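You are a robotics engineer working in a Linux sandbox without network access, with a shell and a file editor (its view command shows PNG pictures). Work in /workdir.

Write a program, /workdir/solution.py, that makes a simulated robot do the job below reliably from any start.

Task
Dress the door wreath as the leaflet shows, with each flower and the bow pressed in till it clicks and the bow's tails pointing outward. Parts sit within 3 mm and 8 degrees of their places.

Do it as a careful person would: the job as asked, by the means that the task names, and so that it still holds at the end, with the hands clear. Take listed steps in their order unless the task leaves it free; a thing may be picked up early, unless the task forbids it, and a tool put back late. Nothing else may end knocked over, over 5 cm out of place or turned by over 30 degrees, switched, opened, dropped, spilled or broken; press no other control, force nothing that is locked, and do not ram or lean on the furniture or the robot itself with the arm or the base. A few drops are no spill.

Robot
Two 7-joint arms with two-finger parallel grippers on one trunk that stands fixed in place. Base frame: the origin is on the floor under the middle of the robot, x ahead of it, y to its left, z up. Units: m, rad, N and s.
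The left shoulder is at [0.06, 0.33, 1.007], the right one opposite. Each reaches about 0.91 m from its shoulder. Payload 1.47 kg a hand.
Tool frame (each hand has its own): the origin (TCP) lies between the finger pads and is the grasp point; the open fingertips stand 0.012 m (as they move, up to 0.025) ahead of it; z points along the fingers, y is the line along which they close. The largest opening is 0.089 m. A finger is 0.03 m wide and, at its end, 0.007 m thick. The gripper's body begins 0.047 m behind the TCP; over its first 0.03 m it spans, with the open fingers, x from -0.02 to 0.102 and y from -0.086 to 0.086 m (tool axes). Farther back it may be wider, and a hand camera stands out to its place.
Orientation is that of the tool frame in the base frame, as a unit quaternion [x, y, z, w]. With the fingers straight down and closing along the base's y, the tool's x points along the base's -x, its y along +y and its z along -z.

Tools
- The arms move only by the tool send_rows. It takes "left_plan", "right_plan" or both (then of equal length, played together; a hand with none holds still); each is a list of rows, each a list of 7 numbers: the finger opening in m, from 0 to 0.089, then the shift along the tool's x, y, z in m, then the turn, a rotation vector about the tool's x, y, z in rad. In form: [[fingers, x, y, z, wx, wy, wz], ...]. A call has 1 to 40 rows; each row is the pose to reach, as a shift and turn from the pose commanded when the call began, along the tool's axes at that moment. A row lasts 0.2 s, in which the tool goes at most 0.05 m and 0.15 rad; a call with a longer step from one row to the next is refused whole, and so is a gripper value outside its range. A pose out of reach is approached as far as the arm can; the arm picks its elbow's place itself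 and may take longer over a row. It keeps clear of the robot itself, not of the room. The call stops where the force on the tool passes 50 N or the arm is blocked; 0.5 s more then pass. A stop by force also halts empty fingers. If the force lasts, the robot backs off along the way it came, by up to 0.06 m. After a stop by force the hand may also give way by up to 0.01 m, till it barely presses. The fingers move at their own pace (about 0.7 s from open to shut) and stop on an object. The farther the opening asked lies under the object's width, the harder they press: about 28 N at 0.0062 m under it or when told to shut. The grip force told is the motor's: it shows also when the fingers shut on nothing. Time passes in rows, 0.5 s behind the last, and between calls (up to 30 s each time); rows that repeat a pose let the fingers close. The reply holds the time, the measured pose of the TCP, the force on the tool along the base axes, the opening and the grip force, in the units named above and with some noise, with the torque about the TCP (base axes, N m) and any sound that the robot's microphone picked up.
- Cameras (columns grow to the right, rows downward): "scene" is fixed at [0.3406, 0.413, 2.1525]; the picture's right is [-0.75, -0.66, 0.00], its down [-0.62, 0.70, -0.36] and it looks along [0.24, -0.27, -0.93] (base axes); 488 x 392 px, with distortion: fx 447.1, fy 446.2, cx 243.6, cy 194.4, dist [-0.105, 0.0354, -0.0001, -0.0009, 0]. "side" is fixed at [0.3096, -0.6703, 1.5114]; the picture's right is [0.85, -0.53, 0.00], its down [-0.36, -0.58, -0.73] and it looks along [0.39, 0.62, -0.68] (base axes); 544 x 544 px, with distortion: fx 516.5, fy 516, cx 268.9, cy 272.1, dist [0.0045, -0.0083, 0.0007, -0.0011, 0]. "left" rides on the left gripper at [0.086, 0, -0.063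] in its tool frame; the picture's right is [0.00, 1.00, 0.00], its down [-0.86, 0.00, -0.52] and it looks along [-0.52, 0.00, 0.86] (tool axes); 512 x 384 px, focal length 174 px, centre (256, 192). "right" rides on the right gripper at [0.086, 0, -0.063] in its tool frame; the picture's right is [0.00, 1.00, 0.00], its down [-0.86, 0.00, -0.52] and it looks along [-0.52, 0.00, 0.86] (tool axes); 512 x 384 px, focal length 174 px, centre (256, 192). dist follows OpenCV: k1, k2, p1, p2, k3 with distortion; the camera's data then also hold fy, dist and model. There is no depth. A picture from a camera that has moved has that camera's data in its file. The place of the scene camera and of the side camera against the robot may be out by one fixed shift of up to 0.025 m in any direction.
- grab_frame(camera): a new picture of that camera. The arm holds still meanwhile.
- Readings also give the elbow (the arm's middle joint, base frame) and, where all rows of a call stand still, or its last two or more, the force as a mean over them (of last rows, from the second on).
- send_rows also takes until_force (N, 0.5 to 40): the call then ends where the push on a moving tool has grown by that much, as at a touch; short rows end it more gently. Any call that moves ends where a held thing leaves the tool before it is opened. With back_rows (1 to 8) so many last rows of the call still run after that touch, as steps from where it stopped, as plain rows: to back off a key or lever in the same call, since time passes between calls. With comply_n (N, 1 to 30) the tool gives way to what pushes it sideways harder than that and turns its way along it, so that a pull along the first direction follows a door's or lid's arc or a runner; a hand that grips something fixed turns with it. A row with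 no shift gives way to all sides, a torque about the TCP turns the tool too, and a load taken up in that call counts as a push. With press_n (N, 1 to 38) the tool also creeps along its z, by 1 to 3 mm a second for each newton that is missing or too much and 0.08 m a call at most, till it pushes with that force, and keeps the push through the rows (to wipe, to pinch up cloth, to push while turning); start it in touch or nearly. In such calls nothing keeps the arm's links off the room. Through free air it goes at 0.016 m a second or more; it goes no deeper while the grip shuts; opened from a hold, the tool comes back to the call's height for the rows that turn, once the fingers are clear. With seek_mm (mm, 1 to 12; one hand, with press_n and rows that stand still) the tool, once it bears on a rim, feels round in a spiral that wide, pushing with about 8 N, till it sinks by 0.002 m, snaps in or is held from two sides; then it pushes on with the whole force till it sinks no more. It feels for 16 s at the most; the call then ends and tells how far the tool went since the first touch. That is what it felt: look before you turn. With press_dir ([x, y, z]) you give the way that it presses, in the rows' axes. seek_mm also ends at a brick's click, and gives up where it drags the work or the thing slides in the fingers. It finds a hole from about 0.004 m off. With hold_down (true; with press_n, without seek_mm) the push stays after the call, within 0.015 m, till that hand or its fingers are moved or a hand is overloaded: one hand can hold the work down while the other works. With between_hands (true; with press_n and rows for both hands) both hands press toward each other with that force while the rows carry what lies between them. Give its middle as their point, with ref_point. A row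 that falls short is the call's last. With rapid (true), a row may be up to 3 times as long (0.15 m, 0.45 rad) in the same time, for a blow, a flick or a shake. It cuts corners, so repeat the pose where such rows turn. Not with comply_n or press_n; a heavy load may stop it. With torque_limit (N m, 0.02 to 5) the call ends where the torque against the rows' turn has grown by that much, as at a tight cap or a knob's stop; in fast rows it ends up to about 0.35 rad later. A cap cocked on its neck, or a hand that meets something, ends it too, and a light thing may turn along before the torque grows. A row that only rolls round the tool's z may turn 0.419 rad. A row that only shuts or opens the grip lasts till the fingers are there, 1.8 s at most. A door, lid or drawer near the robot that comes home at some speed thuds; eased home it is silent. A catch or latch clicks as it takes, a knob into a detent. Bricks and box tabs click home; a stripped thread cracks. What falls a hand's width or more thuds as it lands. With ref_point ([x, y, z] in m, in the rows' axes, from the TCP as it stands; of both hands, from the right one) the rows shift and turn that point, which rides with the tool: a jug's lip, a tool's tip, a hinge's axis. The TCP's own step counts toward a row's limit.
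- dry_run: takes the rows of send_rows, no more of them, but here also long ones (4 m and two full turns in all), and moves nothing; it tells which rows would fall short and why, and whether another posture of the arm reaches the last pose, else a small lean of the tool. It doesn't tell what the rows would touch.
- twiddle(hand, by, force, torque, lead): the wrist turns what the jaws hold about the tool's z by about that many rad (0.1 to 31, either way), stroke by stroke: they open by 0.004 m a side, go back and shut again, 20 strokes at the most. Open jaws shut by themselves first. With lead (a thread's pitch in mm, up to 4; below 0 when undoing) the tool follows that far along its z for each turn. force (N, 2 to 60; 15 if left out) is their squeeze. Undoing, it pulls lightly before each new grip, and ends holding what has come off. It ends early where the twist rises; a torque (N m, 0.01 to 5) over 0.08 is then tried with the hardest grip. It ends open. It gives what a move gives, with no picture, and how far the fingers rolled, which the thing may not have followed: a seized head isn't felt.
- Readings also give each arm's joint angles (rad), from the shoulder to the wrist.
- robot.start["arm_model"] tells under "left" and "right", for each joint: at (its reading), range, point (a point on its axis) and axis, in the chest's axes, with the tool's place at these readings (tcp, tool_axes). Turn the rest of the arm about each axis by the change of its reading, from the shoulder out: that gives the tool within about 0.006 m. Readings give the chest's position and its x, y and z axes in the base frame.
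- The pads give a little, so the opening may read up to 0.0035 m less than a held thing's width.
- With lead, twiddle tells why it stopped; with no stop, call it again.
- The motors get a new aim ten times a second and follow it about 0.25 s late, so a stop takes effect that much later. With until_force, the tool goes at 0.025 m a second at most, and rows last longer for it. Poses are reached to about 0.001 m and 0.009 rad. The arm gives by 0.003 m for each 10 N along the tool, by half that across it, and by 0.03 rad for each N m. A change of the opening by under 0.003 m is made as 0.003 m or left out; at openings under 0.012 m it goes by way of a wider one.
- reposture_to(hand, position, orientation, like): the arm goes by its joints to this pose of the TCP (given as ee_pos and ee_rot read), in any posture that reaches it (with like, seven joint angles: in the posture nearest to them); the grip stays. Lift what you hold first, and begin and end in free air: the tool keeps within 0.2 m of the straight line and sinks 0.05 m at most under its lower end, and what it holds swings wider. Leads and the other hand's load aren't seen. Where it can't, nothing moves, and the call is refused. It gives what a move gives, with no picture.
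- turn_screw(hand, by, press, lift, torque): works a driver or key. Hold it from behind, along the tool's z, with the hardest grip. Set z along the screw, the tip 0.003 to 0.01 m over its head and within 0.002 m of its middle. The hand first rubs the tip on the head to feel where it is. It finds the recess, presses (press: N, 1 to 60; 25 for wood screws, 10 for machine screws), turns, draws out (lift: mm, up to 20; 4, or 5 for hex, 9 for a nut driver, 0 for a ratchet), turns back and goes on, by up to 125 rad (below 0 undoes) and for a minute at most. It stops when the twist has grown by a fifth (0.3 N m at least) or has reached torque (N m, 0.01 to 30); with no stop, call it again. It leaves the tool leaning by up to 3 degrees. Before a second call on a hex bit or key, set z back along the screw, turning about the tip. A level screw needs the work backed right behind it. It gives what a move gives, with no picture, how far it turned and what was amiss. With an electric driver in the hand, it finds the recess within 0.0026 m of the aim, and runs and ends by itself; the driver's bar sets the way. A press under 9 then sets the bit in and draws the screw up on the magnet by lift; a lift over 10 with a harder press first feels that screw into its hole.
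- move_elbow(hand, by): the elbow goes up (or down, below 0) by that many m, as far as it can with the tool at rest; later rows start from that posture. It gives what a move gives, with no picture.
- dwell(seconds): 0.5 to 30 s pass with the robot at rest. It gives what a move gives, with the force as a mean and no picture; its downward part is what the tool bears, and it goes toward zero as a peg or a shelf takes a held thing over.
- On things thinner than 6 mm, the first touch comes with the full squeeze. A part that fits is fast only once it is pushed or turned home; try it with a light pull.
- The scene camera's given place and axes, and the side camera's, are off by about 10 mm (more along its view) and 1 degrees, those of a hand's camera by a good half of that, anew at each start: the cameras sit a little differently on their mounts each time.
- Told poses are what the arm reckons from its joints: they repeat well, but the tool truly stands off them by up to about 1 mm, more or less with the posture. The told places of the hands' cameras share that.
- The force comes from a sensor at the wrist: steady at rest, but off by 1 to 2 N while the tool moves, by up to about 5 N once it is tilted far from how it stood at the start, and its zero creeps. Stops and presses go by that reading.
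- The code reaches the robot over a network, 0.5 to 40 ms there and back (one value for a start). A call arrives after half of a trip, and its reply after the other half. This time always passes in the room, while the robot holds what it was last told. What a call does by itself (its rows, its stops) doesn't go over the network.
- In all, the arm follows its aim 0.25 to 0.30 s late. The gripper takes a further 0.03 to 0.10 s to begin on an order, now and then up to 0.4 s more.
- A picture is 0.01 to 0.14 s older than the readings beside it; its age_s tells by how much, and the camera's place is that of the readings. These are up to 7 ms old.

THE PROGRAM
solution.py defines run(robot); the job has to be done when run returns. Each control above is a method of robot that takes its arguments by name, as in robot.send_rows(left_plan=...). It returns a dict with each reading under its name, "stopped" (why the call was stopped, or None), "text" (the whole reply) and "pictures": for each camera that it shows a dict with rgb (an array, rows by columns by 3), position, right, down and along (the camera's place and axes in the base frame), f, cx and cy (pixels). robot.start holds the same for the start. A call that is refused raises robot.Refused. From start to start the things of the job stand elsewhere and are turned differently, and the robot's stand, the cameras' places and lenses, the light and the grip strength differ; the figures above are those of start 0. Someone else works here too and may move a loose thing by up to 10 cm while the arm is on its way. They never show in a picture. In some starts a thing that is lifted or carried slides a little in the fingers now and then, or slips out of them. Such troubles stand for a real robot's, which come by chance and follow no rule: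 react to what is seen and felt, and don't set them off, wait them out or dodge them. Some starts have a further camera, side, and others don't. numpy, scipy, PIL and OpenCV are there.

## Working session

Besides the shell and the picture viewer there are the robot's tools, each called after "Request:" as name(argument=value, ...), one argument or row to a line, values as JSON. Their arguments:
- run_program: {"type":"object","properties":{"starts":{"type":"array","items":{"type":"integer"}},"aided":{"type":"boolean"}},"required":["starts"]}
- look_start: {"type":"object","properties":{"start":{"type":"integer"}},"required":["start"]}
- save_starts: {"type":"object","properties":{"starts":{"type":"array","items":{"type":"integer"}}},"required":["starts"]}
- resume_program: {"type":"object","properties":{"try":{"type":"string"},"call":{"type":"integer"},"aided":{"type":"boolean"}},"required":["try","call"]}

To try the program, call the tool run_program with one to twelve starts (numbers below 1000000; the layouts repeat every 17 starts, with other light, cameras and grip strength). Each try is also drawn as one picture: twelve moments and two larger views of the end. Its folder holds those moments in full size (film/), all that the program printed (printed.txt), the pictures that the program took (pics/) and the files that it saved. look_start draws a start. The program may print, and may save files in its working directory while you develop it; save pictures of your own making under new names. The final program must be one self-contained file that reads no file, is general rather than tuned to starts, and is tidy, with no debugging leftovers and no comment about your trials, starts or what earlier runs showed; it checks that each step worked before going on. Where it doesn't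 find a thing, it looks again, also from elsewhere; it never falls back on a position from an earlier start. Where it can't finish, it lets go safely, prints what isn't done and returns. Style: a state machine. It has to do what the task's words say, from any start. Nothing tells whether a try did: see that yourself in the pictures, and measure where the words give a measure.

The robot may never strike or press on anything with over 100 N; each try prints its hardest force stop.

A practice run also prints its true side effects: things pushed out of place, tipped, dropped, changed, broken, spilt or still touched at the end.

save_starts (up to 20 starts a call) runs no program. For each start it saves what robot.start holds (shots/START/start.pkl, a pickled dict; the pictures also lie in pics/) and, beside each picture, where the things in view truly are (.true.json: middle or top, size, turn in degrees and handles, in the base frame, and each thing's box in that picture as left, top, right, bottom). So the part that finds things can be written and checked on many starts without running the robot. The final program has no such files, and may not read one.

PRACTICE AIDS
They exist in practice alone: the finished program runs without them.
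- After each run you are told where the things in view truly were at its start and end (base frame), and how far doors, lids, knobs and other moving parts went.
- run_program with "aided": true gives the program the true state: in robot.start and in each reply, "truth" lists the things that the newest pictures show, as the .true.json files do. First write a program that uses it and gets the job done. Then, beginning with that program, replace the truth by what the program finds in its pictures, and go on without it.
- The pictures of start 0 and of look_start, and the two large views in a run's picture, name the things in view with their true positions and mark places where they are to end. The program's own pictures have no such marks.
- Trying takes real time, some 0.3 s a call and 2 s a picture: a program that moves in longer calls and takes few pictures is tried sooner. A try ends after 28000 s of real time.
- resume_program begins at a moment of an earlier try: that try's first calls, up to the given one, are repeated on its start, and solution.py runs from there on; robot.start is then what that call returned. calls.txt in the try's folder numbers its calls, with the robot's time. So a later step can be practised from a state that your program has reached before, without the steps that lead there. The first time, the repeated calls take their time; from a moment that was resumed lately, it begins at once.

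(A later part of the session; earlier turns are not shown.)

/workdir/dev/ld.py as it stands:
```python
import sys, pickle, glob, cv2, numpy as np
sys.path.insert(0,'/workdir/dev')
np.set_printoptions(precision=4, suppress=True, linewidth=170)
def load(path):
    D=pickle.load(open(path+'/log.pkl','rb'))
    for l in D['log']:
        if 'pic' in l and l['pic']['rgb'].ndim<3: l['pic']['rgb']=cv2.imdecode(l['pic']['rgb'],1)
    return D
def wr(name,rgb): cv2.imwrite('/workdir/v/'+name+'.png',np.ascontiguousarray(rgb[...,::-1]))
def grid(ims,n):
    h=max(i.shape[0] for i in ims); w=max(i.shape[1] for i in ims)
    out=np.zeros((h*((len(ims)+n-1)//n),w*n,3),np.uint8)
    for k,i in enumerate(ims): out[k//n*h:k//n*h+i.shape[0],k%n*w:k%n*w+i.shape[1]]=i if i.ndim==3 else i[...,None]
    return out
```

```bash
cd /workdir && cat sol/60_fit.py sol/70_plan.py
```

```text
# ---------------------------------------------------------------------------- seeing parts

def spot_parts(view, kind, table):
    """Rough places of the heads of this kind that a picture shows, each with how clear it is."""
    chart = Chart([0.71, view.camera[1, 3], table + min(kind.head[2], 0.026)], (0.27, 0.4), 0.002)
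    rgb = view.sample(chart.points)
    patch = shade(rgb, kind.colours[0])
    match = chart.rings(patch, (0, 0.9 * kind.patch, 1.0), (kind.patch + 0.005, kind.patch + 0.012, -0.8))
    if kind is DAISY:               # its core or, from behind, its calyx among white petals
        tinted = 1 - shade(rgb, "white")
        calyx = chart.rings(shade(rgb, "green"), (0, 0.008, 0.6)) - chart.rings(tinted, (0.015, 0.025, 1.5))
        match = np.maximum(match - chart.rings(tinted, (0.009, 0.015, 0.6)), calyx)
    if kind.name.endswith("rose"):
        match -= chart.rings(shade(rgb, "red"), (0, 0.02, 1.0))
    peaks = np.argwhere((match == cv2.dilate(match, np.ones((21, 21)))) & (match > 0.24))
    return [(chart.point(peak), match[tuple(peak)]) for peak in peaks]


def smoothed(image, blur):
    return cv2.GaussianBlur(image, (0, 0), blur)


class Window:
    """A square cut from a picture round a part, for matching the part's outline.

    Poses are taken in `frame`: the base frame, or the tool frame of a hand that holds the part.
    `beside` lists other parts, with their poses, whose colours are not to be taken for this one's.
    """
    HALF, CELL, FINE = 52, 0.001, 4

    def __init__(self, view, kind, centre, frame=np.eye(4), stem_only=False, beside=()):
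        camera = view.camera
        sight = carry(frame, centre) - camera[:3, 3]
        camera = pose(camera[:3, 3], turn(swing(camera[:3, 2], unit(sight))) @ camera[:3, :3])
        self.kind, self.depth, self.stem_only = kind, np.linalg.norm(sight), stem_only
        self.from_frame = np.linalg.inv(camera) @ frame
        self.v, self.u = (np.mgrid[-self.HALF:self.HALF, -self.HALF:self.HALF] + 0.5) * self.CELL
        self.rgb = view.sample(carry(camera, np.dstack([self.u, self.v, np.full_like(self.u, self.depth)])))
        self.seen = np.dstack([shade(self.rgb, colour) for colour in kind.colours])
        hidden = cv2.dilate(cv2.erode(blackness(self.rgb), np.ones((2, 2))), np.ones((4, 4)))
        self.weight = np.dstack([1 - hidden] * len(kind.colours))
        self.weight[..., 0] *= not stem_only
        for (other, part), (n, colour) in product(beside, enumerate(kind.colours)):
            if any({colour, other.colours[0]} <= group for group in LOOK_ALIKE):
                self.weight[..., n] *= 1 - cv2.dilate(self.outline([other.points], part), disc(3))

    def paint(self, pieces, part):
        """Convex pieces as the camera would see them, each in the layer that it names."""
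        local = self.from_frame @ part
        canvas = np.zeros((2 * self.HALF * self.FINE,) * 2 + (3,), np.uint8)
        pieces = [(carry(local, points), layer) for points, layer in pieces]
        for points, layer in sorted(pieces, key=lambda piece: -np.linalg.norm(piece[0].mean(0))):
            cells = points[:, :2] / np.maximum(points[:, 2:], 0.01) * self.depth / self.CELL + self.HALF
            hull = cv2.convexHull(np.round(8 * (cells * self.FINE - 0.5)).astype(np.int32))
            cv2.fillConvexPoly(canvas, hull, [255 * (layer == k) for k in range(3)], cv2.LINE_8, 3)
        return cv2.resize(canvas, (2 * self.HALF,) * 2, interpolation=cv2.INTER_AREA) * np.float32(1 / 255)

    def outline(self, bodies, part=np.eye(4)):
        return self.paint([(np.array(points), 0) for points in bodies], part)[..., 0]

    def draw(self, part):
        return self.paint(self.kind.pieces, part)[..., :len(self.kind.colours)]

    def errors(self, part, blur):
        return smoothed((self.draw(part) - self.seen) * self.weight, blur).ravel()

    def overlap(self, part):
        """How well, from 0 to 1, the drawn part and the colours in and near it agree."""
        drawn = self.draw(part)
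        near = cv2.dilate(drawn, np.ones((9, 9))).reshape(drawn.shape) * self.weight
        return np.sum(np.minimum(drawn, self.seen) * near) / (np.sum(np.maximum(drawn, self.seen) * near) + 1)

    def texture(self):
        """The fine pattern of light and dark, evened out for the lighting."""
        grey = np.log(self.rgb.sum(-1) + 0.1)
        detail = smoothed(grey, 0.7) - smoothed(grey, 2.5)
        return detail / np.sqrt(smoothed(detail ** 2, 4) + 1e-4)

    def ray(self):
        """A point of the part, with the camera's place and the plane square to its sight of that point."""
        point, patch = (0.016 * UP, 0.016) if self.stem_only else (self.kind.head, self.kind.patch)
        colour = (self.seen * self.weight)[..., int(self.stem_only)] ** 2
        if self.kind is DAISY and not self.stem_only:
            colour = colour * cv2.blur(shade(self.rgb, "white"), (25, 25)) ** 3
        middle = np.zeros(2)
        for margin in (0.02, 0.012, 0.006, 0.004):
            mass = colour * (np.hypot(self.u - middle[0], self.v - middle[1]) < patch + margin) + 1e-9
            middle = np.array([np.sum(mass * self.u), np.sum(mass * self.v)]) / mass.sum()
        camera = np.linalg.inv(self.from_frame)
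        line = camera[:3, :3] @ unit(np.r_[middle, self.depth])
        return point, camera[:3, 3], np.eye(3) - np.outer(line, line)


class Fit:
    """A part's pose as matched to some windows."""

    def __init__(self, windows, part):
        self.windows, self.part, self.kind = windows, part, windows[0].kind

    def errors(self, blur):
        return np.concatenate([window.errors(self.part, blur) for window in self.windows])

    def misfit(self, blur=1.5):
        return float(np.sum(self.errors(blur) ** 2))

    def overlaps(self):
        return np.array([window.overlap(self.part) for window in self.windows])

    def nudged(self, shift=(0, 0, 0), spin=(0, 0, 0)):
        """The fit with the part moved along, and turned about, its own axes at its head."""
        head = pose(self.kind.head)
        return Fit(self.windows, self.part @ head @ pose(shift, turn(spin)) @ np.linalg.inv(head))

    def refined(self, blurs, tilting=True):
        """A better fit nearby, by one damped Gauss-Newton step for each blur."""
        def tried(change):
            return fit.nudged(change[:3], change[3:])

        steps = np.diag([0.0006] * 3 + [0.035] * 3)[[True] * 3 + [tilting] * 2 + [not self.kind.round]]
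        fit = self
        for blur in blurs:
            slopes = np.array([tried(step / 2).errors(blur) - tried(-step / 2).errors(blur) for step in steps])
            change = np.linalg.solve(slopes @ slopes.T + 0.01 * np.eye(len(steps)), -slopes @ fit.errors(blur))
            change *= 8 / max(8, np.abs(change).max())
            fit = min((tried(share * change @ steps) for share in (0, 0.5, 1, 2)), key=lambda f: f.misfit(blur))
        return fit


def best_fit(open_windows, kind, guess, rotations, tilting=True):
    """Match a part whose head is near `guess`, starting from the likeliest of these rotations."""
    def at_guess(rotation):
        return pose(guess - rotation @ kind.head, rotation)

    def on_rays(rotation):
        pulls = [(eye - rotation @ point, plane) for point, eye, plane in rays]
        pulls.append((at_guess(rotation)[:3, 3], 0.01 * np.eye(3)))
        foot = np.linalg.solve(sum(plane for _, plane in pulls), sum(plane @ point for point, plane in pulls))
        return pose(foot, rotation)

    rays = [window.ray() for window in open_windows(guess)]
    windows = open_windows(carry(on_rays(rotations[0]), kind.head))
    trials = [Fit(windows, place(rotation)) for place in (on_rays, at_guess) for rotation in rotations]
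    trials = sorted(trials, key=lambda trial: trial.misfit(2.5))[:3] + trials[:1]
    best = min((trial.refined((2.5, 2.5, 1.5), tilting) for trial in trials), key=Fit.misfit)
    return best.refined((1.5, 0.8, 0.8, 0.8), tilting)


SPINS = [turn(UP * angle) for angle in np.arange(16) * np.pi / 8]


def upright_turns(kind):
    if kind is COLLAR:
        return [turn(UP * angle) for angle in np.arange(5) * 2 * np.pi / 35]
    return SPINS[:1] if kind.round else SPINS


def resting_turns(kind):
    """Rotations in which a part may have come to rest."""
    leans = [] if kind is COLLAR else [(0, kind.lean)]
    if kind is BOW:                 # on its back, on either loop, or on its head
        leans += list(rad([(0, -72), (47, 0), (-47, 0), (0, 165)]))
    flipped = [turn([np.pi, 0, 0])] if kind.round else []
    return upright_turns(kind) + flipped + [spin @ turn([*lean, 0]) for lean in leans for spin in SPINS]


def fit_resting(views, kind, guess, beside, tilting=True):
    """Match a part that lies or stands near `guess`; a slight tilt counts only if it shows clearly."""
    fit = best_fit(lambda head: [Window(view, kind, head, beside=beside) for view in views], kind, guess,
                   resting_turns(kind) if tilting else upright_turns(kind), tilting)
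    if tilting and tilt(fit.part) < rad(22):
        righting = fit.part[:3, :3].T @ swing(fit.part[:3, 2], UP)
        upright = fit.nudged(spin=righting).refined((0.8, 0.8), tilting=False)
        if upright.misfit(0.8) < 1.3 * fit.misfit(0.8):
            return upright
    return fit


def finger_bodies(gap):
    """The ends of the fingers, as convex pieces in the tool frame."""
    blade = [(0.011, 0), (0.0138, -0.0012), (0.015, -0.004), (0.015, -0.045)], 0.007
    rib = [(0.003, -0.008), (0.009, -0.014), (0.009, -0.045)], 0.012
    inner, tip = gap / 2 + 0.0005, fingertip(gap)
    return [[(edge * x, side * (inner + y), tip + z) for x, z in profile for y in (0, thick) for edge in (1, -1)]
            for profile, thick in (blade, rib) for side in (1, -1)]


def on_fingers(view, tool, gap, kind):
    """The tool's pose, shifted across the line of sight to where a picture shows its fingers."""
    tip = fingertip(gap)
    ends = list(product((-0.02, 0.02), (-gap / 2 - 0.016, gap / 2 + 0.016), (tip + 0.004, tip - 0.014)))
    for _ in range(3):
        window = Window(view, kind, tip * UP, tool)
        light = np.minimum(window.rgb.max(-1) + 0.5 * window.seen.max(-1), 0.7)
        edges = (smoothed(light, 1.5) - light) * cv2.erode(np.float32(light > 0), np.ones((9, 9)))
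        drawn = window.outline(finger_bodies(gap))
        pattern = (smoothed(drawn, 0.6) - smoothed(drawn, 1.5)) * window.outline([ends])
        down, right = summit(cv2.matchTemplate(edges, pattern[4:-4, 4:-4], cv2.TM_CCORR)) - 4
        tool = tool @ pose(0.9 * window.CELL * np.array([right, down, 0]) @ window.from_frame[:3, :3])
    return tool


def fit_held(kind, expected, gap, shots):
    """A held part's pose in the tool frame, and how well each picture agrees.

    `shots` pairs pictures, the holder's own first, with the holder's poses.  The other hand's
    camera sees petals and ribbon edge-on, where they have no clear outline, so it goes by the stem.
    """
    def open_windows(head):
        windows = [Window(view, kind, head, frame, stem_only=n > 0 and kind is not COLLAR)
                   for n, ((view, _), frame) in enumerate(zip(shots, frames))]
        for window in windows:
            if window.stem_only:
                window.weight *= 1 - window.outline(finger_bodies(gap))[..., None]
        return windows

    frames = [on_fingers(view, tool, gap, kind) for view, tool in shots]
    spins = (0,) if kind.round else (0, -0.3, 0.3)
    rotations = [turn([0, pitch, 0]) @ expected[:3, :3] @ turn(UP * spin)
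                 for pitch in (0, -0.3, 0.3, -0.6, 0.6, -0.9, 0.9) for spin in spins]
    fit = best_fit(open_windows, kind, carry(expected, kind.head), rotations)
    return np.linalg.inv(shots[0][1]) @ frames[0] @ fit.part, fit.overlaps()


def likeness(kind, held, before, now):
    """How alike, up to 1, a held part looks in two of the holder's pictures."""
    first, second = (Window(view, kind, carry(held, kind.head), view.tool) for view in (before, now))
    inside = cv2.erode(first.outline([points for points, _ in kind.pieces], held), np.ones((3, 3))) > 0.9
    one, other = first.texture()[inside], second.texture()[inside]
    return one @ other / (np.linalg.norm(one) * np.linalg.norm(other) + 1e-6)

# ---------------------------------------------------------------------------- planning

RACK_HEIGHT, PLATE_HEIGHT = 0.020, 0.009
FINGER_HALF_WIDTH = 0.015
APPROACH = 0.035
DETOUR = 4.0            # the cost of laying a part down and taking it anew


def hand_points(closed, opened):
    """Points on the hand's outside in the tool frame, with the fingers anywhere between two gaps."""
    tip = fingertip(closed)
    end = [(x, tip) for x in (-0.011, -0.005, 0, 0.005, 0.011)]
    end += [(side * x, tip - back) for side in (1, -1) for x, back in ((0.014, 0.001), (0.015, 0.004))]
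    points = [(x, y, z) for x, z in end for y in (closed / 2 + 0.001, opened / 2 + 0.002, opened / 2 + 0.007)]
    points += [(x, y, tip - back) for x in (-0.015, 0, 0.015) for back in (0.009, 0.016, 0.026)
               for y in (closed / 2 + 0.001, opened / 2 + 0.012)]
    points += [(x, opened / 2 + out, z) for x in (-0.018, 0.018) for out, z in ((0.025, -0.015), (0.05, -0.045))]
    points += [(x, y, z) for x, half, z in ((0.024, 0.052, -0.047), (-0.024, 0.052, -0.047), (0.102, 0.013, -0.047),
                                            (-0.056, 0.021, -0.078), (-0.056, 0.021, -0.098), (-0.056, 0.021, -0.116),
                                            (-0.05, 0.04, -0.16), (-0.055, 0.05, -0.22)) for y in (0, half / 2, half)]
    return np.concatenate([np.array(points) * [1, side, 1] for side in (1, -1)])


class Relief:
    """The heights of the things round a place."""

    def __init__(self, centre, wreath, placed):
        self.table = wreath.table
        self.chart = Chart([*centre[:2], self.table], 0.2, 0.002)
        self.heights = np.full(self.chart.points.shape[:2], self.table, np.float32)
        self.from_middle = self.distance(wreath.centre)
        self.add(self.from_middle < 0.147, self.table + PLATE_HEIGHT)
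        self.add((self.from_middle > 0.083) & (self.from_middle < 0.147), self.table + RACK_HEIGHT)
        for socket in range(SOCKETS):
            self.add(self.distance(wreath.top(socket)) < 0.007, wreath.top(socket)[2])
        for kind, socket in placed:
            top = wreath.top(socket)
            self.add(self.distance(top) < kind.radius, top[2] - kind.seat + kind.height)

    def distance(self, point):
        return np.linalg.norm(self.chart.points[..., :2] - point[:2], axis=-1)

    def add(self, mask, height):
        grown = cv2.dilate(mask.astype(np.uint8), np.ones((3, 3))) > 0
        self.heights[grown] = np.maximum(self.heights[grown], height)

    def hull(self, cells):
        mask = np.zeros(self.heights.shape, np.uint8)
        return cv2.fillConvexPoly(mask, cv2.convexHull(np.round(cells[:, ::-1]).astype(np.int32)), 1)

    def add_seen(self, views, kind, part):
        """Add the racks and the loose parts, other than this one, that all the pictures agree on."""
        def agreed(colour, rise):
            shots = [view.sample(self.chart.points + rise * UP) for view in views]
            shades = np.array([shade(rgb, colour) for rgb in shots])
            hidden = np.array([blackness(rgb) for rgb in shots])
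            return (np.maximum(shades, hidden).min(0) > 0.5) & (shades.max(0) > 0.5)

        def cleaned(mask, size=3):
            return cv2.morphologyEx((mask & (self.from_middle > 0.15)).astype(np.uint8), cv2.MORPH_OPEN, np.ones((size, size)))

        count, labels = cv2.connectedComponents(cleaned(agreed("wood", RACK_HEIGHT), 5))
        for label in range(1, count):
            self.add(self.hull(np.argwhere(labels == label)), self.table + RACK_HEIGHT)
        own = cv2.dilate(self.hull(self.chart.index(carry(part, kind.points))), np.ones((5, 5))) > 0
        for other in KINDS:
            rises = (0.003,) if other is COLLAR else (0.016, 0.023, 0.03, 0.037)
            mask = cleaned(np.any([agreed(other.colours[0], rise) for rise in rises], axis=0) & ~own)
            if other is DAISY:          # only its small core has a colour
                gerberas = cv2.dilate(cv2.morphologyEx(mask, cv2.MORPH_OPEN, disc(6)), disc(5))
                mask = cv2.dilate(mask * (1 - gerberas), disc(8)) * ~own
            self.add(mask, self.table + other.height + (0 if other is COLLAR else 0.004))

    def clearance(self, positions, rotations, points):
        """For each pose, the height of its lowest point over what is under that point."""
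        world = positions[:, None] + points @ rotations.transpose(0, 2, 1)
        return np.min(world[..., 2] - self.chart.lookup(self.heights, world), axis=1)


def attitudes(twists, pitches, rolls):
    """Every combination of these angles, as rows, and its tool axes."""
    angles = np.array(list(product(twists, pitches, rolls)))
    level = Rotation.from_rotvec(angles[:, :1] * UP).as_matrix() @ attitude(0.0)
    return angles, level @ Rotation.from_rotvec(angles[:, [2, 1]] @ np.eye(3)[:2]).as_matrix()


def reach_cost(arm, positions, rotations, lift):
    """How awkward each tool pose is for the arm, there and lifted; infinite if out of its reach."""
    fingers = rotations[:, :, 2]
    slack = np.minimum(arm.slack(positions, fingers), arm.slack(positions + lift * UP, fingers))
    level = rotations[:, :, 0] + fingers * rotations[:, 2:, 0] / (1.0001 - fingers[:, 2:])
    twist = np.abs(wrapped(bearing(level) - arm.azimuth(positions)))
    pitch, roll = np.arcsin(rotations[:, 2, 0]), np.abs(np.arcsin(rotations[:, 2, 1]))
    cost = (ramp(slack, 0.015, 0.0) ** 2 + 0.4 * (twist / rad(90)) ** 2 + 0.3 * (pitch / rad(45)) ** 2
            + 2 * ramp(pitch, rad(48), rad(68)) + ramp(pitch, rad(-10), rad(-30)) + 0.5 * (roll / rad(20)) ** 2)
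    possible = (slack > 0.0012) & (twist < TWIST_RANGE) & (fingers[:, 2] < -np.cos(rad(68))) & (pitch > rad(-31))
    return np.where(possible, cost, np.inf)


@dataclass
class Grasp:
    hold: Hold
    tool: np.ndarray
    opening: float
    cost: float

    def above(self):
        """Where the fingers start from: straight up, as far as they can with the part between them."""
        closing = self.tool[:3, 1]
        return moved(self.tool, APPROACH * unit(UP - closing * closing[2]))


def plan_grasps(arm, kind, part, relief):
    """Ways to take a part, the best first."""
    axis = part[:3, 2]
    line = bearing(part[:3, 0] if kind is BOW else axis) if kind is BOW or tilt(part) > rad(20) else arm.azimuth(part[:3, 3])
    _, axes = attitudes(line + rad(np.arange(0, 360, 10)), rad(np.arange(-30, 61, 5)), rad(np.arange(-25, 26, 5)))
    grasps = []
    for hold in kind.holds:
        pinch = carry(part, hold.height * UP)
        closing = axes[:, :, 1]
        skew = np.arcsin(np.abs(closing @ axis)) if hold.across is None else np.arccos(
            np.minimum(np.abs(closing @ part[:3, :3] @ hold.across), 1))
        rotations, skew = axes[skew < hold.skew], skew[skew < hold.skew]
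        best = np.full(len(rotations), np.inf)
        chosen = [None] * len(rotations)
        for side, depth in product((0, -0.006, 0.006, -0.0105, 0.0105), (0.004, 0.0055, 0.007, 0.009)):
            positions = pinch - rotations @ [side, 0, fingertip(hold.width) - depth]
            cost = (reach_cost(arm, positions, rotations, APPROACH) + 1.5 * (skew / hold.skew) ** 2 + 3 * (skew / rad(30)) ** 2
                    + 0.6 * (side / 0.0105) ** 2 + 1.5 * ((depth - hold.depth) / 0.005) ** 2)
            for spare in (0.014, 0.008):
                live = np.flatnonzero(cost < best)
                points = hand_points(hold.width, hold.width + spare)
                clearance = relief.clearance(positions[live], rotations[live], points)
                if hold.floor is not None:
                    lowest = np.min(points @ (axis @ rotations[live]).T, axis=0) + (positions[live] - part[:3, 3]) @ axis
                    clearance[lowest < hold.floor] = -1
                total = cost[live] + ramp(clearance, 0.004, 0.0) + (0.014 - spare) / 0.008
                for n, value in zip(live[clearance > 0.0005], total[clearance > 0.0005]):
                    if value < best[n]:
                        best[n], chosen[n] = value, Grasp(hold, pose(positions[n], rotations[n]), hold.width + spare, value)
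        grasps += [grasp for grasp in chosen if grasp is not None]
    return sorted(grasps, key=lambda grasp: grasp.cost)


@dataclass
class Placing:
    """A tool pose with the held part's foot at the top of its socket, and how deep it may go."""
    tool: np.ndarray
    depth: float
    cost: float


RELEASE = 0.008         # how much wider than a part the fingers open to let it go


def plan_placings(arm, kind, held, gap, wreath, socket, relief):
    """Ways to put a held part on its socket, the best first; `held` is its pose in the tool frame."""
    spins = rad(np.arange(0, 360, 10))
    upright = Rotation.from_rotvec(np.outer(wreath.outward(socket) + spins, UP)).as_matrix()
    rotations = upright @ held[:3, :3].T
    positions = wreath.top(socket) - rotations @ held[:3, 3]
    spare = relief.clearance(positions, rotations, hand_points(gap, gap + RELEASE)) - 0.002
    cost = reach_cost(arm, positions - 0.012 * UP, rotations, 0.03) + 1.5 * ramp(spare, min(kind.seat, 0.014), 0.005)
    if kind is BOW:
        cost[1:] += 1.5             # it would have to be turned in its socket
    return [Placing(pose(positions[n], rotations[n]), min(spare[n], kind.seat - 0.004), cost[n])
            for n in np.argsort(cost) if np.isfinite(cost[n]) and spare[n] > 0.006]


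def stem_pitch(held):
    """The tool's pitch at which a held part stands most nearly upright."""
    return np.arctan2(held[0, 2], -held[2, 2])


def best_grasps(arm, kind, part, relief, wreath, socket, round_socket):
    """Grasps with the cost of taking and placing the part, the best first."""
    found, lowest = [], np.inf
    for grasp in plan_grasps(arm, kind, part, relief):
        if grasp.cost > lowest + 0.5:
            break
        held = np.linalg.inv(grasp.tool) @ part
        placings = plan_placings(arm, kind, held, grasp.hold.width, wreath, socket, round_socket)
        least_tilt = abs(stem_pitch(held) - np.clip(stem_pitch(held), rad(-30), rad(60)))
        detour = DETOUR + 8 * ramp(least_tilt, rad(80), rad(120))       # beyond that it falls on its head
        found.append((grasp.cost + min([placing.cost for placing in placings[:1]] + [detour]), grasp))
        lowest = min(lowest, found[-1][0])
    return sorted(found, key=lambda entry: entry[0])


def plan_setdowns(arm, kind, held, gap, spot, relief):
    """Ways to lay a held part down on a spot, as (cost, tool pose, pose that it comes to rest in)."""
    _, rotations = attitudes(rad(np.arange(0, 360, 10)), rad(np.arange(-30, 66, 5)), rad(np.arange(-25, 26, 5)))
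    turned = rotations @ held[:3, :3]
    lean = np.arccos(np.clip(turned[:, 2, 2], -1, 1))
    lowest = np.min(turned[:, 2] @ kind.points.T, axis=1)
    feet = spot - turned @ (0.6 * kind.head) * [1, 1, 0] - np.outer(lowest, UP)
    positions = feet - rotations @ held[:3, 3]
    cost = reach_cost(arm, positions, rotations, APPROACH) + ((lean - kind.lean) / rad(20 if kind.lean else 5)) ** 2
    live = np.flatnonzero(np.isfinite(cost))
    drop = np.maximum(0.002 - relief.clearance(positions[live], rotations[live], hand_points(gap, gap + RELEASE)), 0)
    positions[live, 2] += drop
    cost[live] += (drop / 0.004) ** 2
    directions = np.round(bearing(turned[:, :, 2]) / rad(30)) % 12 * (kind.lean > 0)
    setdowns = []
    for direction in np.unique(directions[np.isfinite(cost)]):
        n = np.argmin(np.where(directions == direction, cost, np.inf))
        resting = turn(UP * direction * rad(30)) @ turn([0, kind.lean, 0])
        foot = spot - resting @ (0.6 * kind.head) * [1, 1, 0] - UP * np.min(kind.points @ resting[2])
        setdowns.append((cost[n], pose(positions[n], rotations[n]), pose(foot, resting)))
    return setdowns
```

```bash
cd /workdir && cat mk.sh dev/tail_log.py dev/off.py dev/brief.py dev/ed.py; ls runs | tail -20; df -h /workdir | tail -1; nproc
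```

```text
#!/bin/sh
# usage: mk.sh [extra python]  -> solution.py with dev logging
cat sol/*.py dev/tail_log.py > solution.py; echo "$1" >> solution.py; python -m pyflakes solution.py 2>/dev/null; python -c "import solution"


# ---- dev logging
import pickle, time, traceback
np.set_printoptions(precision=4, suppress=True, linewidth=200)
LOG=[]; CUR={'state':'','job':None,'truth':[]}
def _t():
    return f"[{CUR['job'].link.reading['time_s']:.0f}]"
def _ang(T): return np.degrees(attitude_angles(T[:3,:3])).round().astype(int)
def _truth(kind,near):
    T=[t for t in CUR['truth'] or [] if all(w in t['name'] for w in kind.name.split())]
    return min(T,key=lambda t:np.linalg.norm(np.array(t['centre'])-near)) if T else None
def _cmp(kind,part):
    c=carry(part,[0.013*(kind is BOW),0,kind.height/2]); t=_truth(kind,c)
    s=f"at {c.round(3)} tilt {np.degrees(tilt(part)):.0f}"
    if t and np.linalg.norm(c-t['centre'])<0.05:
        s+=f" | err {((c-t['centre'])*1000).round(1)} true tilt {t['tilt']}"
        if kind is BOW: s+=f" yawerr {np.degrees(wrapped(bearing(part[:3,0])-rad(t['yaw']-90))):.1f}"
    return s
def _look(self):
    r=self.link.robot.grab_frame(camera=self.side); pic=r['pictures'][self.side]; CUR['truth']=r.get('truth')
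    v=View(pic,self); v.n=len(LOG); v.truth=r.get('truth'); p=dict(pic); p['rgb']=cv2.imencode('.png',pic['rgb'])[1] if KEEP else None
    j=CUR['job']
    LOG.append(dict(tag=CUR['state'],side=self.side,pic=p,tool=self.pose,joints=self.joints,ee=np.array(self.read('ee_pos')),gap=self.gap,truth=r.get('truth'),kind=j.step.kind.name,socket=j.step.socket,time=self.link.reading['time_s']))
    return v
Arm.look=_look
FITS=[]
_fr=fit_resting
def fit_resting(views,kind,guess,beside,tilting=True):
    f=_fr(views,kind,guess,beside,tilting); CUR['truth']=views[-1].truth; q=f.overlaps().min()
    FITS.append(dict(what='rest',views=[v.n for v in views],kind=kind.name,guess=guess,part=f.part,q=q,state=CUR['state'],beside=[(k.name,p) for k,p in beside],tilting=tilting))
    print(f"   fit #{views[0].n} q{q:.2f}",_cmp(kind,f.part)); return f
_fh=fit_held
def fit_held(kind,expected,gap,shots):
    P,q=_fh(kind,expected,gap,shots); own=shots[0][0]; CUR['truth']=own.truth or shots[1][0].truth
    FITS.append(dict(what='held',own=own.n,others=[(v.n,T) for v,T in shots[1:]],kind=kind.name,expected=expected,part=P,q=q.min(),gap=gap))
    print(f"   held #{own.n} q{[round(float(x),2) for x in q]} foot moved {((P-expected)[:3,3]*1000).round(1)} turned {np.degrees(swing(expected[:3,2],P[:3,2])).round()}",_cmp(kind,own.tool@P)); return P,q
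_lk=likeness
def likeness(*a):
    r=_lk(*a); print(f"   like {r:.2f}"); return r
_feel=Arm.feel
def _f(self,goal,force=2.0,step=0.004):
    F0=np.array(self.read('contact_force')); r=_feel(self,goal,force,step)
    print(f"   feel {force} {r} {_ang(goal)} left {((self.pose-goal)[:3,3]*1000).round(1)} dF {(self.read('contact_force')-F0).round(1)}", (self.link.reading['stopped'] or '')[:150] if VERBOSE else ''); return r
Arm.feel=_f
_grip=Arm.grip
def _g(self,hold):
    r=_grip(self,hold); print(f"   grip {r} w{hold.width} asked {self.asked_gap:.4f} gap {self.gap} f {self.grip_force}"); return r
Arm.grip=_g
_rep=Arm.reposture
def _r(self,goal,*a):
    J=np.round(self.read('joint angles'),1); r=_rep(self,goal,*a)
    if not r or np.allclose(a[0],EASY_POSTURES[0]): print('   reposture',self.side,r,goal[:3,3].round(2),_ang(goal),J)
    return r
_unw=Arm.unwind
def _u(self):
    J=self.joints.round(1); _unw(self); print('   unwind',self.side,J,self.joints.round(1))
Arm.unwind=_u
Arm.reposture=_r
_send=Link.send
def _s(self,**o):
    r=_send(self,**o)
    for l in r['text'].split('\n'):
        if 'heard' in l: print('   ',_t(),l[:100])
    if r['stopped'] and 'until_force' not in o: print('   STOP',_t(),r['stopped'][:200])
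    return r
Link.send=_s
_sight=Job.sight
def _si(self,placing):
    b=self.wreath.top(self.step.socket); _sight(self,placing); r=self.wreath.top(self.step.socket); print('   socket',r.round(4),'moved',((r-b)*1000).round(1),self.wreath.centre.round(4),round(self.wreath.angle,3))
Job.sight=_si
def _wrap(name):
    f=getattr(Job,name)
    def g(self):
        CUR['state']=name
        if name=='search': print(_t(),'==',self.step.kind.name,self.step.socket)
        elif name not in ('next','tick'): print(' ',_t(),name,self.arm.side[0])
        if name=='next' and len(self.placed)>=LIMIT: return State.FINISH
        return f(self)
    setattr(Job,name,g)
for _st in State:
    if _st is not State.END: _wrap(_st.name.lower())
KEEP=True; VERBOSE=True; LIMIT=99
def run(robot):
    j=CUR['job']=Job(robot); t0=time.time()
    try: j.run()
    except Exception: traceback.print_exc(); print(traceback.format_exc())
    print('.'+' '*2000)
    print('real',round(time.time()-t0),'pictures',len(LOG))
    pickle.dump(dict(model={a.side:a.model for a in j.arms},jerr={a.side:a.joint_errors for a in j.arms},log=LOG,fits=FITS,cal={a.side:(a.mount,a.told_offset,j.wreaths[a].centre,j.wreaths[a].angle,j.wreaths[a].radius) for a in j.arms if a in j.wreaths}),open('log.pkl','wb'))
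import sys; sys.path[:0]=['/workdir','/workdir/dev']
from ld import *
import types, glob
s=types.ModuleType('s'); sys.modules['s']=s
exec(compile(''.join(open(f).read() for f in sorted(glob.glob('/workdir/sol/*.py'))),'sol','exec'),s.__dict__)
RUNS=['runs/010_start19']+[f'runs/011_start{n}' for n in (18,20,21,23,24,25,27,31)]
MODEL={h:{k:np.array(v) for k,v in m.items()} for h,m in pickle.load(open('/workdir/shots/0/start.pkl','rb'))['arm_model'].items() if h in ('left','right')}
class FakeArm(s.Arm):
    def __init__(a,side):
        a.side=side; a.sign=1 if side=='left' else -1; a.shoulder=np.array([0.06,0.33*a.sign,1.007]); a.mount=s.CAMERA_MOUNT; a._g=0.089; a.told_offset=np.zeros(3); a.asked_gap=0.089; a.joint_errors=np.zeros(7); a._j=np.zeros(7); a.model=MODEL[side]
    joints=property(lambda a:a._j)
    def read(a,n): return np.zeros(3)
    gap=property(lambda a:a._g)
def views(D):
    arms={h:FakeArm(h) for h in ('left','right')}
    for l in D['log']:
        if 'pic' in l:
            a=arms[l['side']]; a._g=l['gap']; a._j=l.get('joints',np.zeros(7)); l['view']=s.View(l['pic'],a)
    return arms
def u8(x): return np.clip(x*210,0,255).astype(np.uint8)
def kind_of(name):
    for k,n in [(s.COLLAR,'collar'),(s.DAISY,'daisy'),(s.BOW,'bow'),(s.YELLOW,'yellow'),(s.RED,'red'),(s.PINK,'pink'),(s.PURPLE,'purple')]:
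        if n in name: return k
def calibrated(r):
    C=pickle.load(open('/workdir/dev/cal.pkl','rb')); D=load(r); arms=views(D); D['w']={}
    for h,a in arms.items(): a.mount,a.told_offset,c,an,ra=C[r,h]; D['w'][h]=s.Wreath(c,an,ra)
    D['arms']=arms; return D
def groups(D):
    G={}
    for l in D['log']:
        if l['tag'][0]=='part': G.setdefault((l['tag'][1],tuple(l['tag'][2]),l['tag'][3],l['tag'][4]),[]).append(l['view'])
    return G
def overlay(w,part,z=2):
    im=cv2.resize(u8(w.rgb*(0.6+0.4*w.weight)),None,fx=z,fy=z,interpolation=cv2.INTER_CUBIC); d=w.draw(part)
    for c in range(d.shape[2]):
        m=(cv2.resize(d[...,c],None,fx=z,fy=z)>0.5).astype(np.uint8); cv2.drawContours(im,cv2.findContours(m,cv2.RETR_LIST,cv2.CHAIN_APPROX_NONE)[0],-1,[(0,255,255),(255,0,255),(255,255,0)][c],1)
    return im
def loadrun(r):
    D=load(r if r.startswith('runs') else glob.glob(f'/workdir/runs/{r}*')[0]); arms=views(D); D['w']={}
    for h,(m,o,c,an,ra) in D['cal'].items(): a=arms[h]; a.mount,a.told_offset=m,o; D['w'][h]=s.Wreath(c,an,ra)
    for h,e in D.get('jerr',{}).items(): arms[h].joint_errors=e; arms[h].model=D['model'][h]
    D['arms']=arms; D['V']=[l['view'] for l in D['log']]; return D
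def kindn(n): return [k for k in s.KINDS if k.name==n][0]
def shots_of(D,f): own=D['V'][f['own']]; return [(own,own.tool)]+[(D['V'][n],T) for n,T in f['others']]
def heldfit(D,f,part=None):
    k=kindn(f['kind']); shots=shots_of(D,f); fr=[s.on_fingers(v,T,f['gap'],k) for v,T in shots]
    P=np.linalg.inv(fr[0])@shots[0][1]@(f['part'] if part is None else part); head=s.carry(P,k.head)
    return s.Fit([s.Window(v,k,head,T,stem_only=k is not s.COLLAR and n>0) for n,((v,_),T) in enumerate(zip(shots,fr))],P)
def restfit(D,f):
    k=kindn(f['kind']); head=s.carry(f['part'],k.head)
    return s.Fit([s.Window(D['V'][n],k,head,beside=[(kindn(a),p) for a,p in f.get('beside',[])]) for n in f['views']],f['part'])
def overlay(w,part,z=2):
    im=cv2.resize(u8(w.rgb*(0.6+0.4*w.weight[...,-1:])),None,fx=z,fy=z,interpolation=cv2.INTER_CUBIC); d=w.draw(part)
    for c in range(d.shape[2]):
        m=(cv2.resize(d[...,c],None,fx=z,fy=z)>0.5).astype(np.uint8); cv2.drawContours(im,cv2.findContours(m,cv2.RETR_LIST,cv2.CHAIN_APPROX_NONE)[0],-1,[(0,255,255),(255,0,255),(255,255,0)][c],1)
    return im
def showfit(F,z=2): return [overlay(w,F.part,z) for w in F.windows]
def tr(D,n,k,near):
    T=[t for t in D['log'][n]['truth'] or [] if all(w in t['name'] for w in k.name.split())]
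    T=[t for t in T if np.linalg.norm(np.array(t['centre'])-near)<0.05]
    return min(T,key=lambda t:np.linalg.norm(np.array(t['centre'])-near)) if T else None

def cmp(D,n,k,part):
    c=s.carry(part,[0.013*(k is s.BOW),0,k.height/2]); t=tr(D,n,k,c); o=f"tilt {np.degrees(s.tilt(part)):.0f}"
    if t:
        o+=f" ({t['tilt']}) err {((c-t['centre'])*1000).round(1)}"
        if k is s.BOW: o+=f" yaw {np.degrees(s.wrapped(s.bearing(part[:3,0])-s.rad(t['yaw']-90))):.1f}"
    return o
import sys,re,glob
# one line per part
for p in sys.argv[1:]:
  for f in sorted(glob.glob(f'/workdir/runs/{p}*/printed.txt')):
    print('#',f.split('/')[-2]); out=''
    for l in open(f):
        l=l.rstrip(); x=l.strip()
        if not x: continue
        if '==' in l: print(out); out=l.replace('== ','')+': '
        elif x.startswith('fit'): m=re.search(r'q(\S+).*?tilt (\d+)',x); out+=f"f{m[1][1:]}"+(f"t{m[2]}" if m[2]!='0' else '')+(' y'+x.split('yawerr ')[1] if 'yawerr' in x else '')+' '
        elif x.startswith('held'): q=eval(re.search(r'q(\[.*?\])',x)[1]); out+=f"h{min(q):.2f} ".replace('0.','.')
        elif x.startswith(('feel 1.5','feel 3.0')): out+='x' if 'True' in x else '-'
        elif x.startswith(('feel 2.5','feel 3.1')): out+='X' if 'True' in x else 'o '
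        elif x.startswith('like'): out+='L'+x[6:8]+x[8]+' '
        elif re.match(r'feel \d\d? ',x): out+='p'+x.split()[1]+' '
        elif x.startswith('unwind'): out+='U '
        elif x.startswith('feel 2.0'): out+='T ' if 'True' in x else ''
        elif x.startswith('grip'): out+=f"g{float(x.split()[-1]):.0f} "
        elif x.startswith('reposture'): out+='R ' if 'True' in x else 'R! '
        elif 'heard' in x: out+=x.split('heard:')[1].strip()[:8]+' '
        elif x.startswith('STOP'): out+='<'+x[5:60]+'> '
        elif re.match(r'\[\d+\] (stage|align|review)',x): out+=x.split()[1].upper()+' '
        elif not l.startswith(' '): out+='{'+(l.split(', ',1)[-1] if not l.startswith('Not') else l)[:48]+'} '
    print(out[:700])
def sub(f,a,b):
    f='/workdir/sol/'+f if not f.startswith(('dev','/')) else f
    s=open(f).read(); assert s.count(a)==1,(f,s.count(a),a); open(f,'w').write(s.replace(a,b))
022_start38
022_start39
022_start40
022_start41
023_start28
023_start34
024_start17
024_start28
024_start34
024_start35
024_start42
024_start43
025_start34
025_start35
025_start41
025_start44
025_start45
025_start46
025_start47
025_start48
/dev/vda        252G  6.1G   76G   8% /
2
```

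```bash
cd /workdir && grep -n -i -B6 -A6 "left the\|leaves\|slipped\|thud" runs/02[2-5]*/printed.txt | cut -c1-210 | head -120; cat dev/ld.py
```

```text
runs/022_start34/printed.txt-250-   fit #185 q0.84 at [0.728 0.163 0.775] tilt 40 | err [ 7.7 -2.3  2.8] true tilt 0
runs/022_start34/printed.txt-251-  [995] pick l
runs/022_start34/printed.txt-252-   feel 2.0 False [-24  35   0] left [0.3 0.8 0.3] dF [ 0.4 -0.3  0.2] 
runs/022_start34/printed.txt-253-   grip True w0.0352 asked 0.0285 gap 0.034 f 15.3
runs/022_start34/printed.txt-254-  [1011] measure l
runs/022_start34/printed.txt-255-   held #189 q[0.85, 0.43, 0.4] foot moved [-8.3  5.5 -0.9] turned [ -8. -17.   1.] at [0.56  0.094 0.87 ] tilt 32 | err [ 2.4  2.1 -1.9] true tilt 36
runs/022_start34/printed.txt:256:    [1028] heard: thud
runs/022_start34/printed.txt-257-   reposture right True [ 0.45 -0.4   0.98] [ 0 20  0] [-0.9  0.7  1.1  2.3 -1.9 -0.4  0.8]
runs/022_start34/printed.txt-258-pink rose, measure: it is not clear how it sits in the fingers
runs/022_start34/printed.txt-259-  [1032] recover l
runs/022_start34/printed.txt-260-  [1033] measure l
runs/022_start34/printed.txt-261-   held #192 q[0.91, 0.82, 0.77] foot moved [-11.6  -0.1  -1.1] turned [  1. -21.  -0.] at [0.557 0.093 0.871] tilt 36 | err [-0.5  1.4 -0.9] true tilt 36
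runs/022_start34/printed.txt-262-   reposture right True [ 0.45 -0.4   0.98] [ 0 20  0] [-0.9  0.7  1.2  2.3 -1.9 -0.4  0.7]
--
runs/022_start35/printed.txt-69-   fit #65 q0.78 at [0.611 0.052 0.768] tilt 0 | err [-0.4 -0.4  1.9] true tilt 0
runs/022_start35/printed.txt-70-[358] == yellow gerbera 11
runs/022_start35/printed.txt-71-  [358] inspect r
runs/022_start35/printed.txt-72-   fit #67 q0.94 at [ 0.543 -0.211  0.762] tilt 0 | err [-0.7 -0.3  0.3] true tilt 0
runs/022_start35/printed.txt-73-  [366] pick r
runs/022_start35/printed.txt-74-   feel 2.0 True [44 25  0] left [-0.3 -0.8  0.1] dF [-0.5 -0.6  1.3] 
runs/022_start35/printed.txt:75:   STOP [383] stopped in row 3 (right hand): the held thing left the tool; the commanded pose is now the measured one
runs/022_start35/printed.txt-76-   grip True w0.0515 asked 0.0479 gap 0.0496 f 7.9
runs/022_start35/printed.txt-77-  [386] measure r
runs/022_start35/printed.txt-78-   held #71 q[0.89, 0.81, 0.78] foot moved [-0.2  0.5  0.2] turned [-1.  1. -0.] at [ 0.558 -0.096  0.874] tilt 22 | err [-0.5  0.2  0.4] true tilt 23
runs/022_start35/printed.txt-79-  [404] insert r
runs/022_start35/printed.txt-80-   socket [0.7682 0.0697 0.7709] moved [-0.4  0.3  0. ]
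runs/022_start35/printed.txt-81-   like 0.65
--
runs/022_start35/printed.txt-175-   feel 2.0 True [-20  35   0] left [0.2 0.3 2.9] dF [0.2 0.1 0.5] 
runs/022_start35/printed.txt-176-  [823] inspect l
runs/022_start35/printed.txt-177-   reposture left True [0.54 0.19 0.95] [-16  20   0] [-0.9  0.1  1.1  2.3 -0.3  0.2  0.1]
runs/022_start35/printed.txt-178-   fit #132 q0.91 at [0.66  0.155 0.762] tilt 46 | err [-0.7  0.4 -0.6] true tilt 47
runs/022_start35/printed.txt-179-  [834] pick l
runs/022_start35/printed.txt-180-   feel 2.0 False [-21  40   0] left [-0.2 -0.7 -0.7] dF [ 0.4 -0.2 -0.3] 
runs/022_start35/printed.txt:181:   STOP [845] stopped in row 3 (left hand): the held thing left the tool; the commanded pose is now the measured one
runs/022_start35/printed.txt-182-   grip True w0.0515 asked 0.0479 gap 0.0509 f 9.3
runs/022_start35/printed.txt-183-  [848] measure l
runs/022_start35/printed.txt-184-   held #136 q[0.89, 0.43, 0.45] foot moved [-1.   1.2  0.9] turned [-0.  0.  0.] at [0.559 0.096 0.874] tilt 13 | err [-1.1 -1.5 -0.1] true tilt 13
runs/022_start35/printed.txt-185-red gerbera, measure: it is not clear how it sits in the fingers
runs/022_start35/printed.txt-186-  [866] recover l
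runs/022_start35/printed.txt-187-  [868] measure l
--
runs/022_start37/printed.txt-106-   feel 2.0 False [ 9 10  0] left [-0.2 -0.6  0.2] dF [-0.1  0.  -0.1] 
runs/022_start37/printed.txt-107-   grip True w0.0515 asked 0.0510 gap 0.0508 f 8.4
runs/022_start37/printed.txt-108-  [524] measure l
runs/022_start37/printed.txt-109-   held #90 q[0.89, 0.72, 0.63] foot moved [ 0.1  1.4 -0.1] turned [-0.  2. -0.] at [0.561 0.096 0.875] tilt 20 | err [-0.1 -0.4  0.7] true tilt 22
runs/022_start37/printed.txt-110-  [541] insert l
runs/022_start37/printed.txt-111-   socket [0.7697 0.1296 0.7706] moved [-0.6  0.9  0. ]
runs/022_start37/printed.txt:112:   STOP [547] stopped in row 4 (left hand): the held thing left the tool; the commanded pose is now the measured one
runs/022_start37/printed.txt:113:yellow gerbera, insert: stopped in row 4 (left hand): the held thing left the tool; the commanded pose is now the measured one
runs/022_start37/printed.txt-114-  [547] recover l
runs/022_start37/printed.txt-115-  [548] inspect l
runs/022_start37/printed.txt-116-   fit #94 q0.89 at [0.769 0.129 0.771] tilt 0 | err [-0.8 -0.5  0.1] true tilt 0
runs/022_start37/printed.txt-117-  [556] check l
runs/022_start37/printed.txt-118-   fit #97 q0.88 at [0.769 0.13  0.772] tilt 0 | err [-1.  -0.3  1. ] true tilt 0
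runs/022_start37/printed.txt-119-  [562] press l
--
runs/022_start37/printed.txt-220-   feel 8 True [32  0  0] left [ 0.5 -0.1 20.1] dF [-0.1  0.   0.6] 
runs/022_start37/printed.txt-221-[1029] == daisy 12
runs/022_start37/printed.txt-222-  [1029] inspect r
runs/022_start37/printed.txt-223-   fit #158 q0.59 at [ 0.514 -0.193  0.751] tilt 39 | err [-2.5  1.7 -2.4] true tilt 52
runs/022_start37/printed.txt-224-  [1038] pick r
runs/022_start37/printed.txt-225-   feel 2.0 False [162   0 -15] left [-0.1 -0.1  0.2] dF [ 0.1 -0.1 -0.2] 
runs/022_start37/printed.txt:226:   STOP [1054] stopped in row 3 (right hand): the held thing left the tool; the commanded pose is now the measured one
runs/022_start37/printed.txt-227-   grip True w0.0433 asked 0.0397 gap 0.0432 f 9.3
runs/022_start37/printed.txt-228-  [1057] measure r
runs/022_start37/printed.txt-229-   reposture right True [ 0.56 -0.1   0.95] [-70  11   0] [-1.3  1.3  2.   2.3 -1.1  1.4 -1.8]
runs/022_start37/printed.txt-230-   held #162 q[0.93, 0.89, 0.88] foot moved [-6.5  1.5 -5.7] turned [ -3. -14.  -0.] at [ 0.554 -0.092  0.871] tilt 37 | err [ 0.1 -0.7  1.3] true tilt 36
runs/022_start37/printed.txt-231-  [1078] insert r
runs/022_start37/printed.txt-232-   socket [0.7965 0.0217 0.7667] moved [-0.1  1.3  0. ]
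--
runs/022_start39/printed.txt-10-collar, pick: the fingers did not get hold of it
runs/022_start39/printed.txt-11-  [110] recover l
runs/022_start39/printed.txt-12-  [111] inspect l
runs/022_start39/printed.txt-13-   fit #24 q0.88 at [0.844 0.271 0.745] tilt 0 | err [ 0.5 -0.7 -0.1] true tilt 0
runs/022_start39/printed.txt-14-  [119] pick l
runs/022_start39/printed.txt-15-   feel 2.0 False [-4 20  0] left [ 0.1  0.4 -0.6] dF [0.2 0.1 0. ] 
runs/022_start39/printed.txt:16:   STOP [131] stopped in row 3 (left hand): the held thing left the tool; the commanded pose is now the measured one
runs/022_start39/printed.txt-17-   grip True w0.0215 asked 0.0179 gap 0.0208 f 17.7
runs/022_start39/printed.txt-18-  [134] measure l
runs/022_start39/printed.txt-19-   held #28 q[0.82, 0.69, 0.78] foot moved [ 0.   0.1 -0.6] turned [ 0. -0.  0.] at [0.56  0.1   0.888] tilt 0 | err [0.6 0.  0.9] true tilt 0
runs/022_start39/printed.txt-20-   reposture right True [ 0.45 -0.4   0.98] [ 0 20  0] [-0.9  0.7  1.2  2.3 -1.9 -0.4  0.7]
runs/022_start39/printed.txt-21-  [154] insert l
runs/022_start39/printed.txt-22-   socket [0.7697 0.0294 0.7707] moved [-0.  -0.1  0. ]
--
runs/022_start40/printed.txt-99-   feel 8 True [27  0  0] left [ 0.6  0.3 19.5] dF [-0.7  0.2  0.9] 
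runs/022_start40/printed.txt-100-[482] == yellow gerbera 1
runs/022_start40/printed.txt-101-  [482] inspect r
runs/022_start40/printed.txt-102-   fit #86 q0.94 at [0.637 0.422 0.763] tilt 0 | err [ 0.8 -0.3  0.7] true tilt 0
runs/022_start40/printed.txt-103-  [494] pick l
runs/022_start40/printed.txt-104-   feel 2.0 False [ 9 10  0] left [ 0.  -0.7 -0.2] dF [-0.3 -0.5 -0.2] 
runs/022_start40/printed.txt:105:   STOP [506] stopped in row 3 (left hand): the held thing left the tool; the commanded pose is now the measured one
runs/022_start40/printed.txt-106-   grip True w0.0515 asked 0.0479 gap 0.0503 f 8.2
runs/022_start40/printed.txt-107-  [509] measure l
runs/022_start40/printed.txt-108-   held #90 q[0.9, 0.87, 0.86] foot moved [-0.2  0.8  0. ] turned [-0.  0. -0.] at [0.559 0.096 0.875] tilt 22 | err [ 0.8 -1.1  0.8] true tilt 21
runs/022_start40/printed.txt-109-  [526] insert l
runs/022_start40/printed.txt-110-   socket [0.7695 0.1304 0.7709] moved [-0.6  1.6  0. ]
runs/022_start40/printed.txt-111-   like 0.78
--
runs/022_start40/printed.txt-257-   feel 8 True [23  0  0] left [ 0.6  0.2 18.7] dF [ 0.1 -0.6  0.7] 
runs/022_start40/printed.txt-258-[1147] == daisy 0
runs/022_start40/printed.txt-259-  [1147] inspect r
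runs/022_start40/printed.txt-260-   fit #177 q0.92 at [0.561 0.277 0.763] tilt 0 | err [ 0.8 -0.5  0.6] true tilt 0
runs/022_start40/printed.txt-261-  [1159] pick l
runs/022_start40/printed.txt-262-   feel 2.0 True [-6 20  0] left [-0.3 -0.3  0.9] dF [-0.3  0.   0.9] 
runs/022_start40/printed.txt:263:   STOP [1173] stopped in row 3 (left hand): the held thing left the tool; the commanded pose is now the measured one
runs/022_start40/printed.txt-264-   grip True w0.0433 asked 0.0397 gap 0.0429 f 10.6
runs/022_start40/printed.txt-265-  [1176] measure l
runs/022_start40/printed.txt-266-   held #181 q[0.94, 0.84, 0.86] foot moved [-0.   1.7 -0.7] turned [-0. -1. -0.] at [0.559 0.094 0.871] tilt 23 | err [1.1 0.3 1.9] true tilt 22
runs/022_start40/printed.txt-267-   reposture right True [ 0.45 -0.4   0.98] [ 0 20  0] [-1.1  1.   1.4  2.5 -1.2  0.  -0.1]
runs/022_start40/printed.txt-268-  [1194] insert l
runs/022_start40/printed.txt-269-   socket [0.7965 0.0793 0.7669] moved [-0.4  1.4  0. ]
--
runs/022_start41/printed.txt-63-   fit #62 q0.79 at [ 0.611 -0.049  0.768] tilt 0 | err [-0.8  0.   2.1] true tilt 0
runs/022_start41/printed.txt-64-[344] == yellow gerbera 11
runs/022_start41/printed.txt-65-  [344] inspect r
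runs/022_start41/printed.txt-66-   fit #64 q0.95 at [ 0.569 -0.317  0.763] tilt 0 | err [-1.1  0.1  0.8] true tilt 0
runs/022_start41/printed.txt-67-  [353] pick r
runs/022_start41/printed.txt-68-   feel 2.0 False [ 1 15  0] left [ 0.  -0.7  0.8] dF [-0.2  0.1 -0.1] 
runs/022_start41/printed.txt:69:   STOP [365] stopped in row 3 (right hand): the held thing left the tool; the commanded pose is now the measured one
import sys, pickle, glob, cv2, numpy as np
sys.path.insert(0,'/workdir/dev')
np.set_printoptions(precision=4, suppress=True, linewidth=170)
def load(path):
    D=pickle.load(open(path+'/log.pkl','rb'))
    for l in D['log']:
        if 'pic' in l and l['pic']['rgb'].ndim<3: l['pic']['rgb']=cv2.imdecode(l['pic']['rgb'],1)
    return D
def wr(name,rgb): cv2.imwrite('/workdir/v/'+name+'.png',np.ascontiguousarray(rgb[...,::-1]))
def grid(ims,n):
    h=max(i.shape[0] for i in ims); w=max(i.shape[1] for i in ims)
    out=np.zeros((h*((len(ims)+n-1)//n),w*n,3),np.uint8)
    for k,i in enumerate(ims): out[k//n*h:k//n*h+i.shape[0],k%n*w:k%n*w+i.shape[1]]=i if i.ndim==3 else i[...,None]
    return out
```

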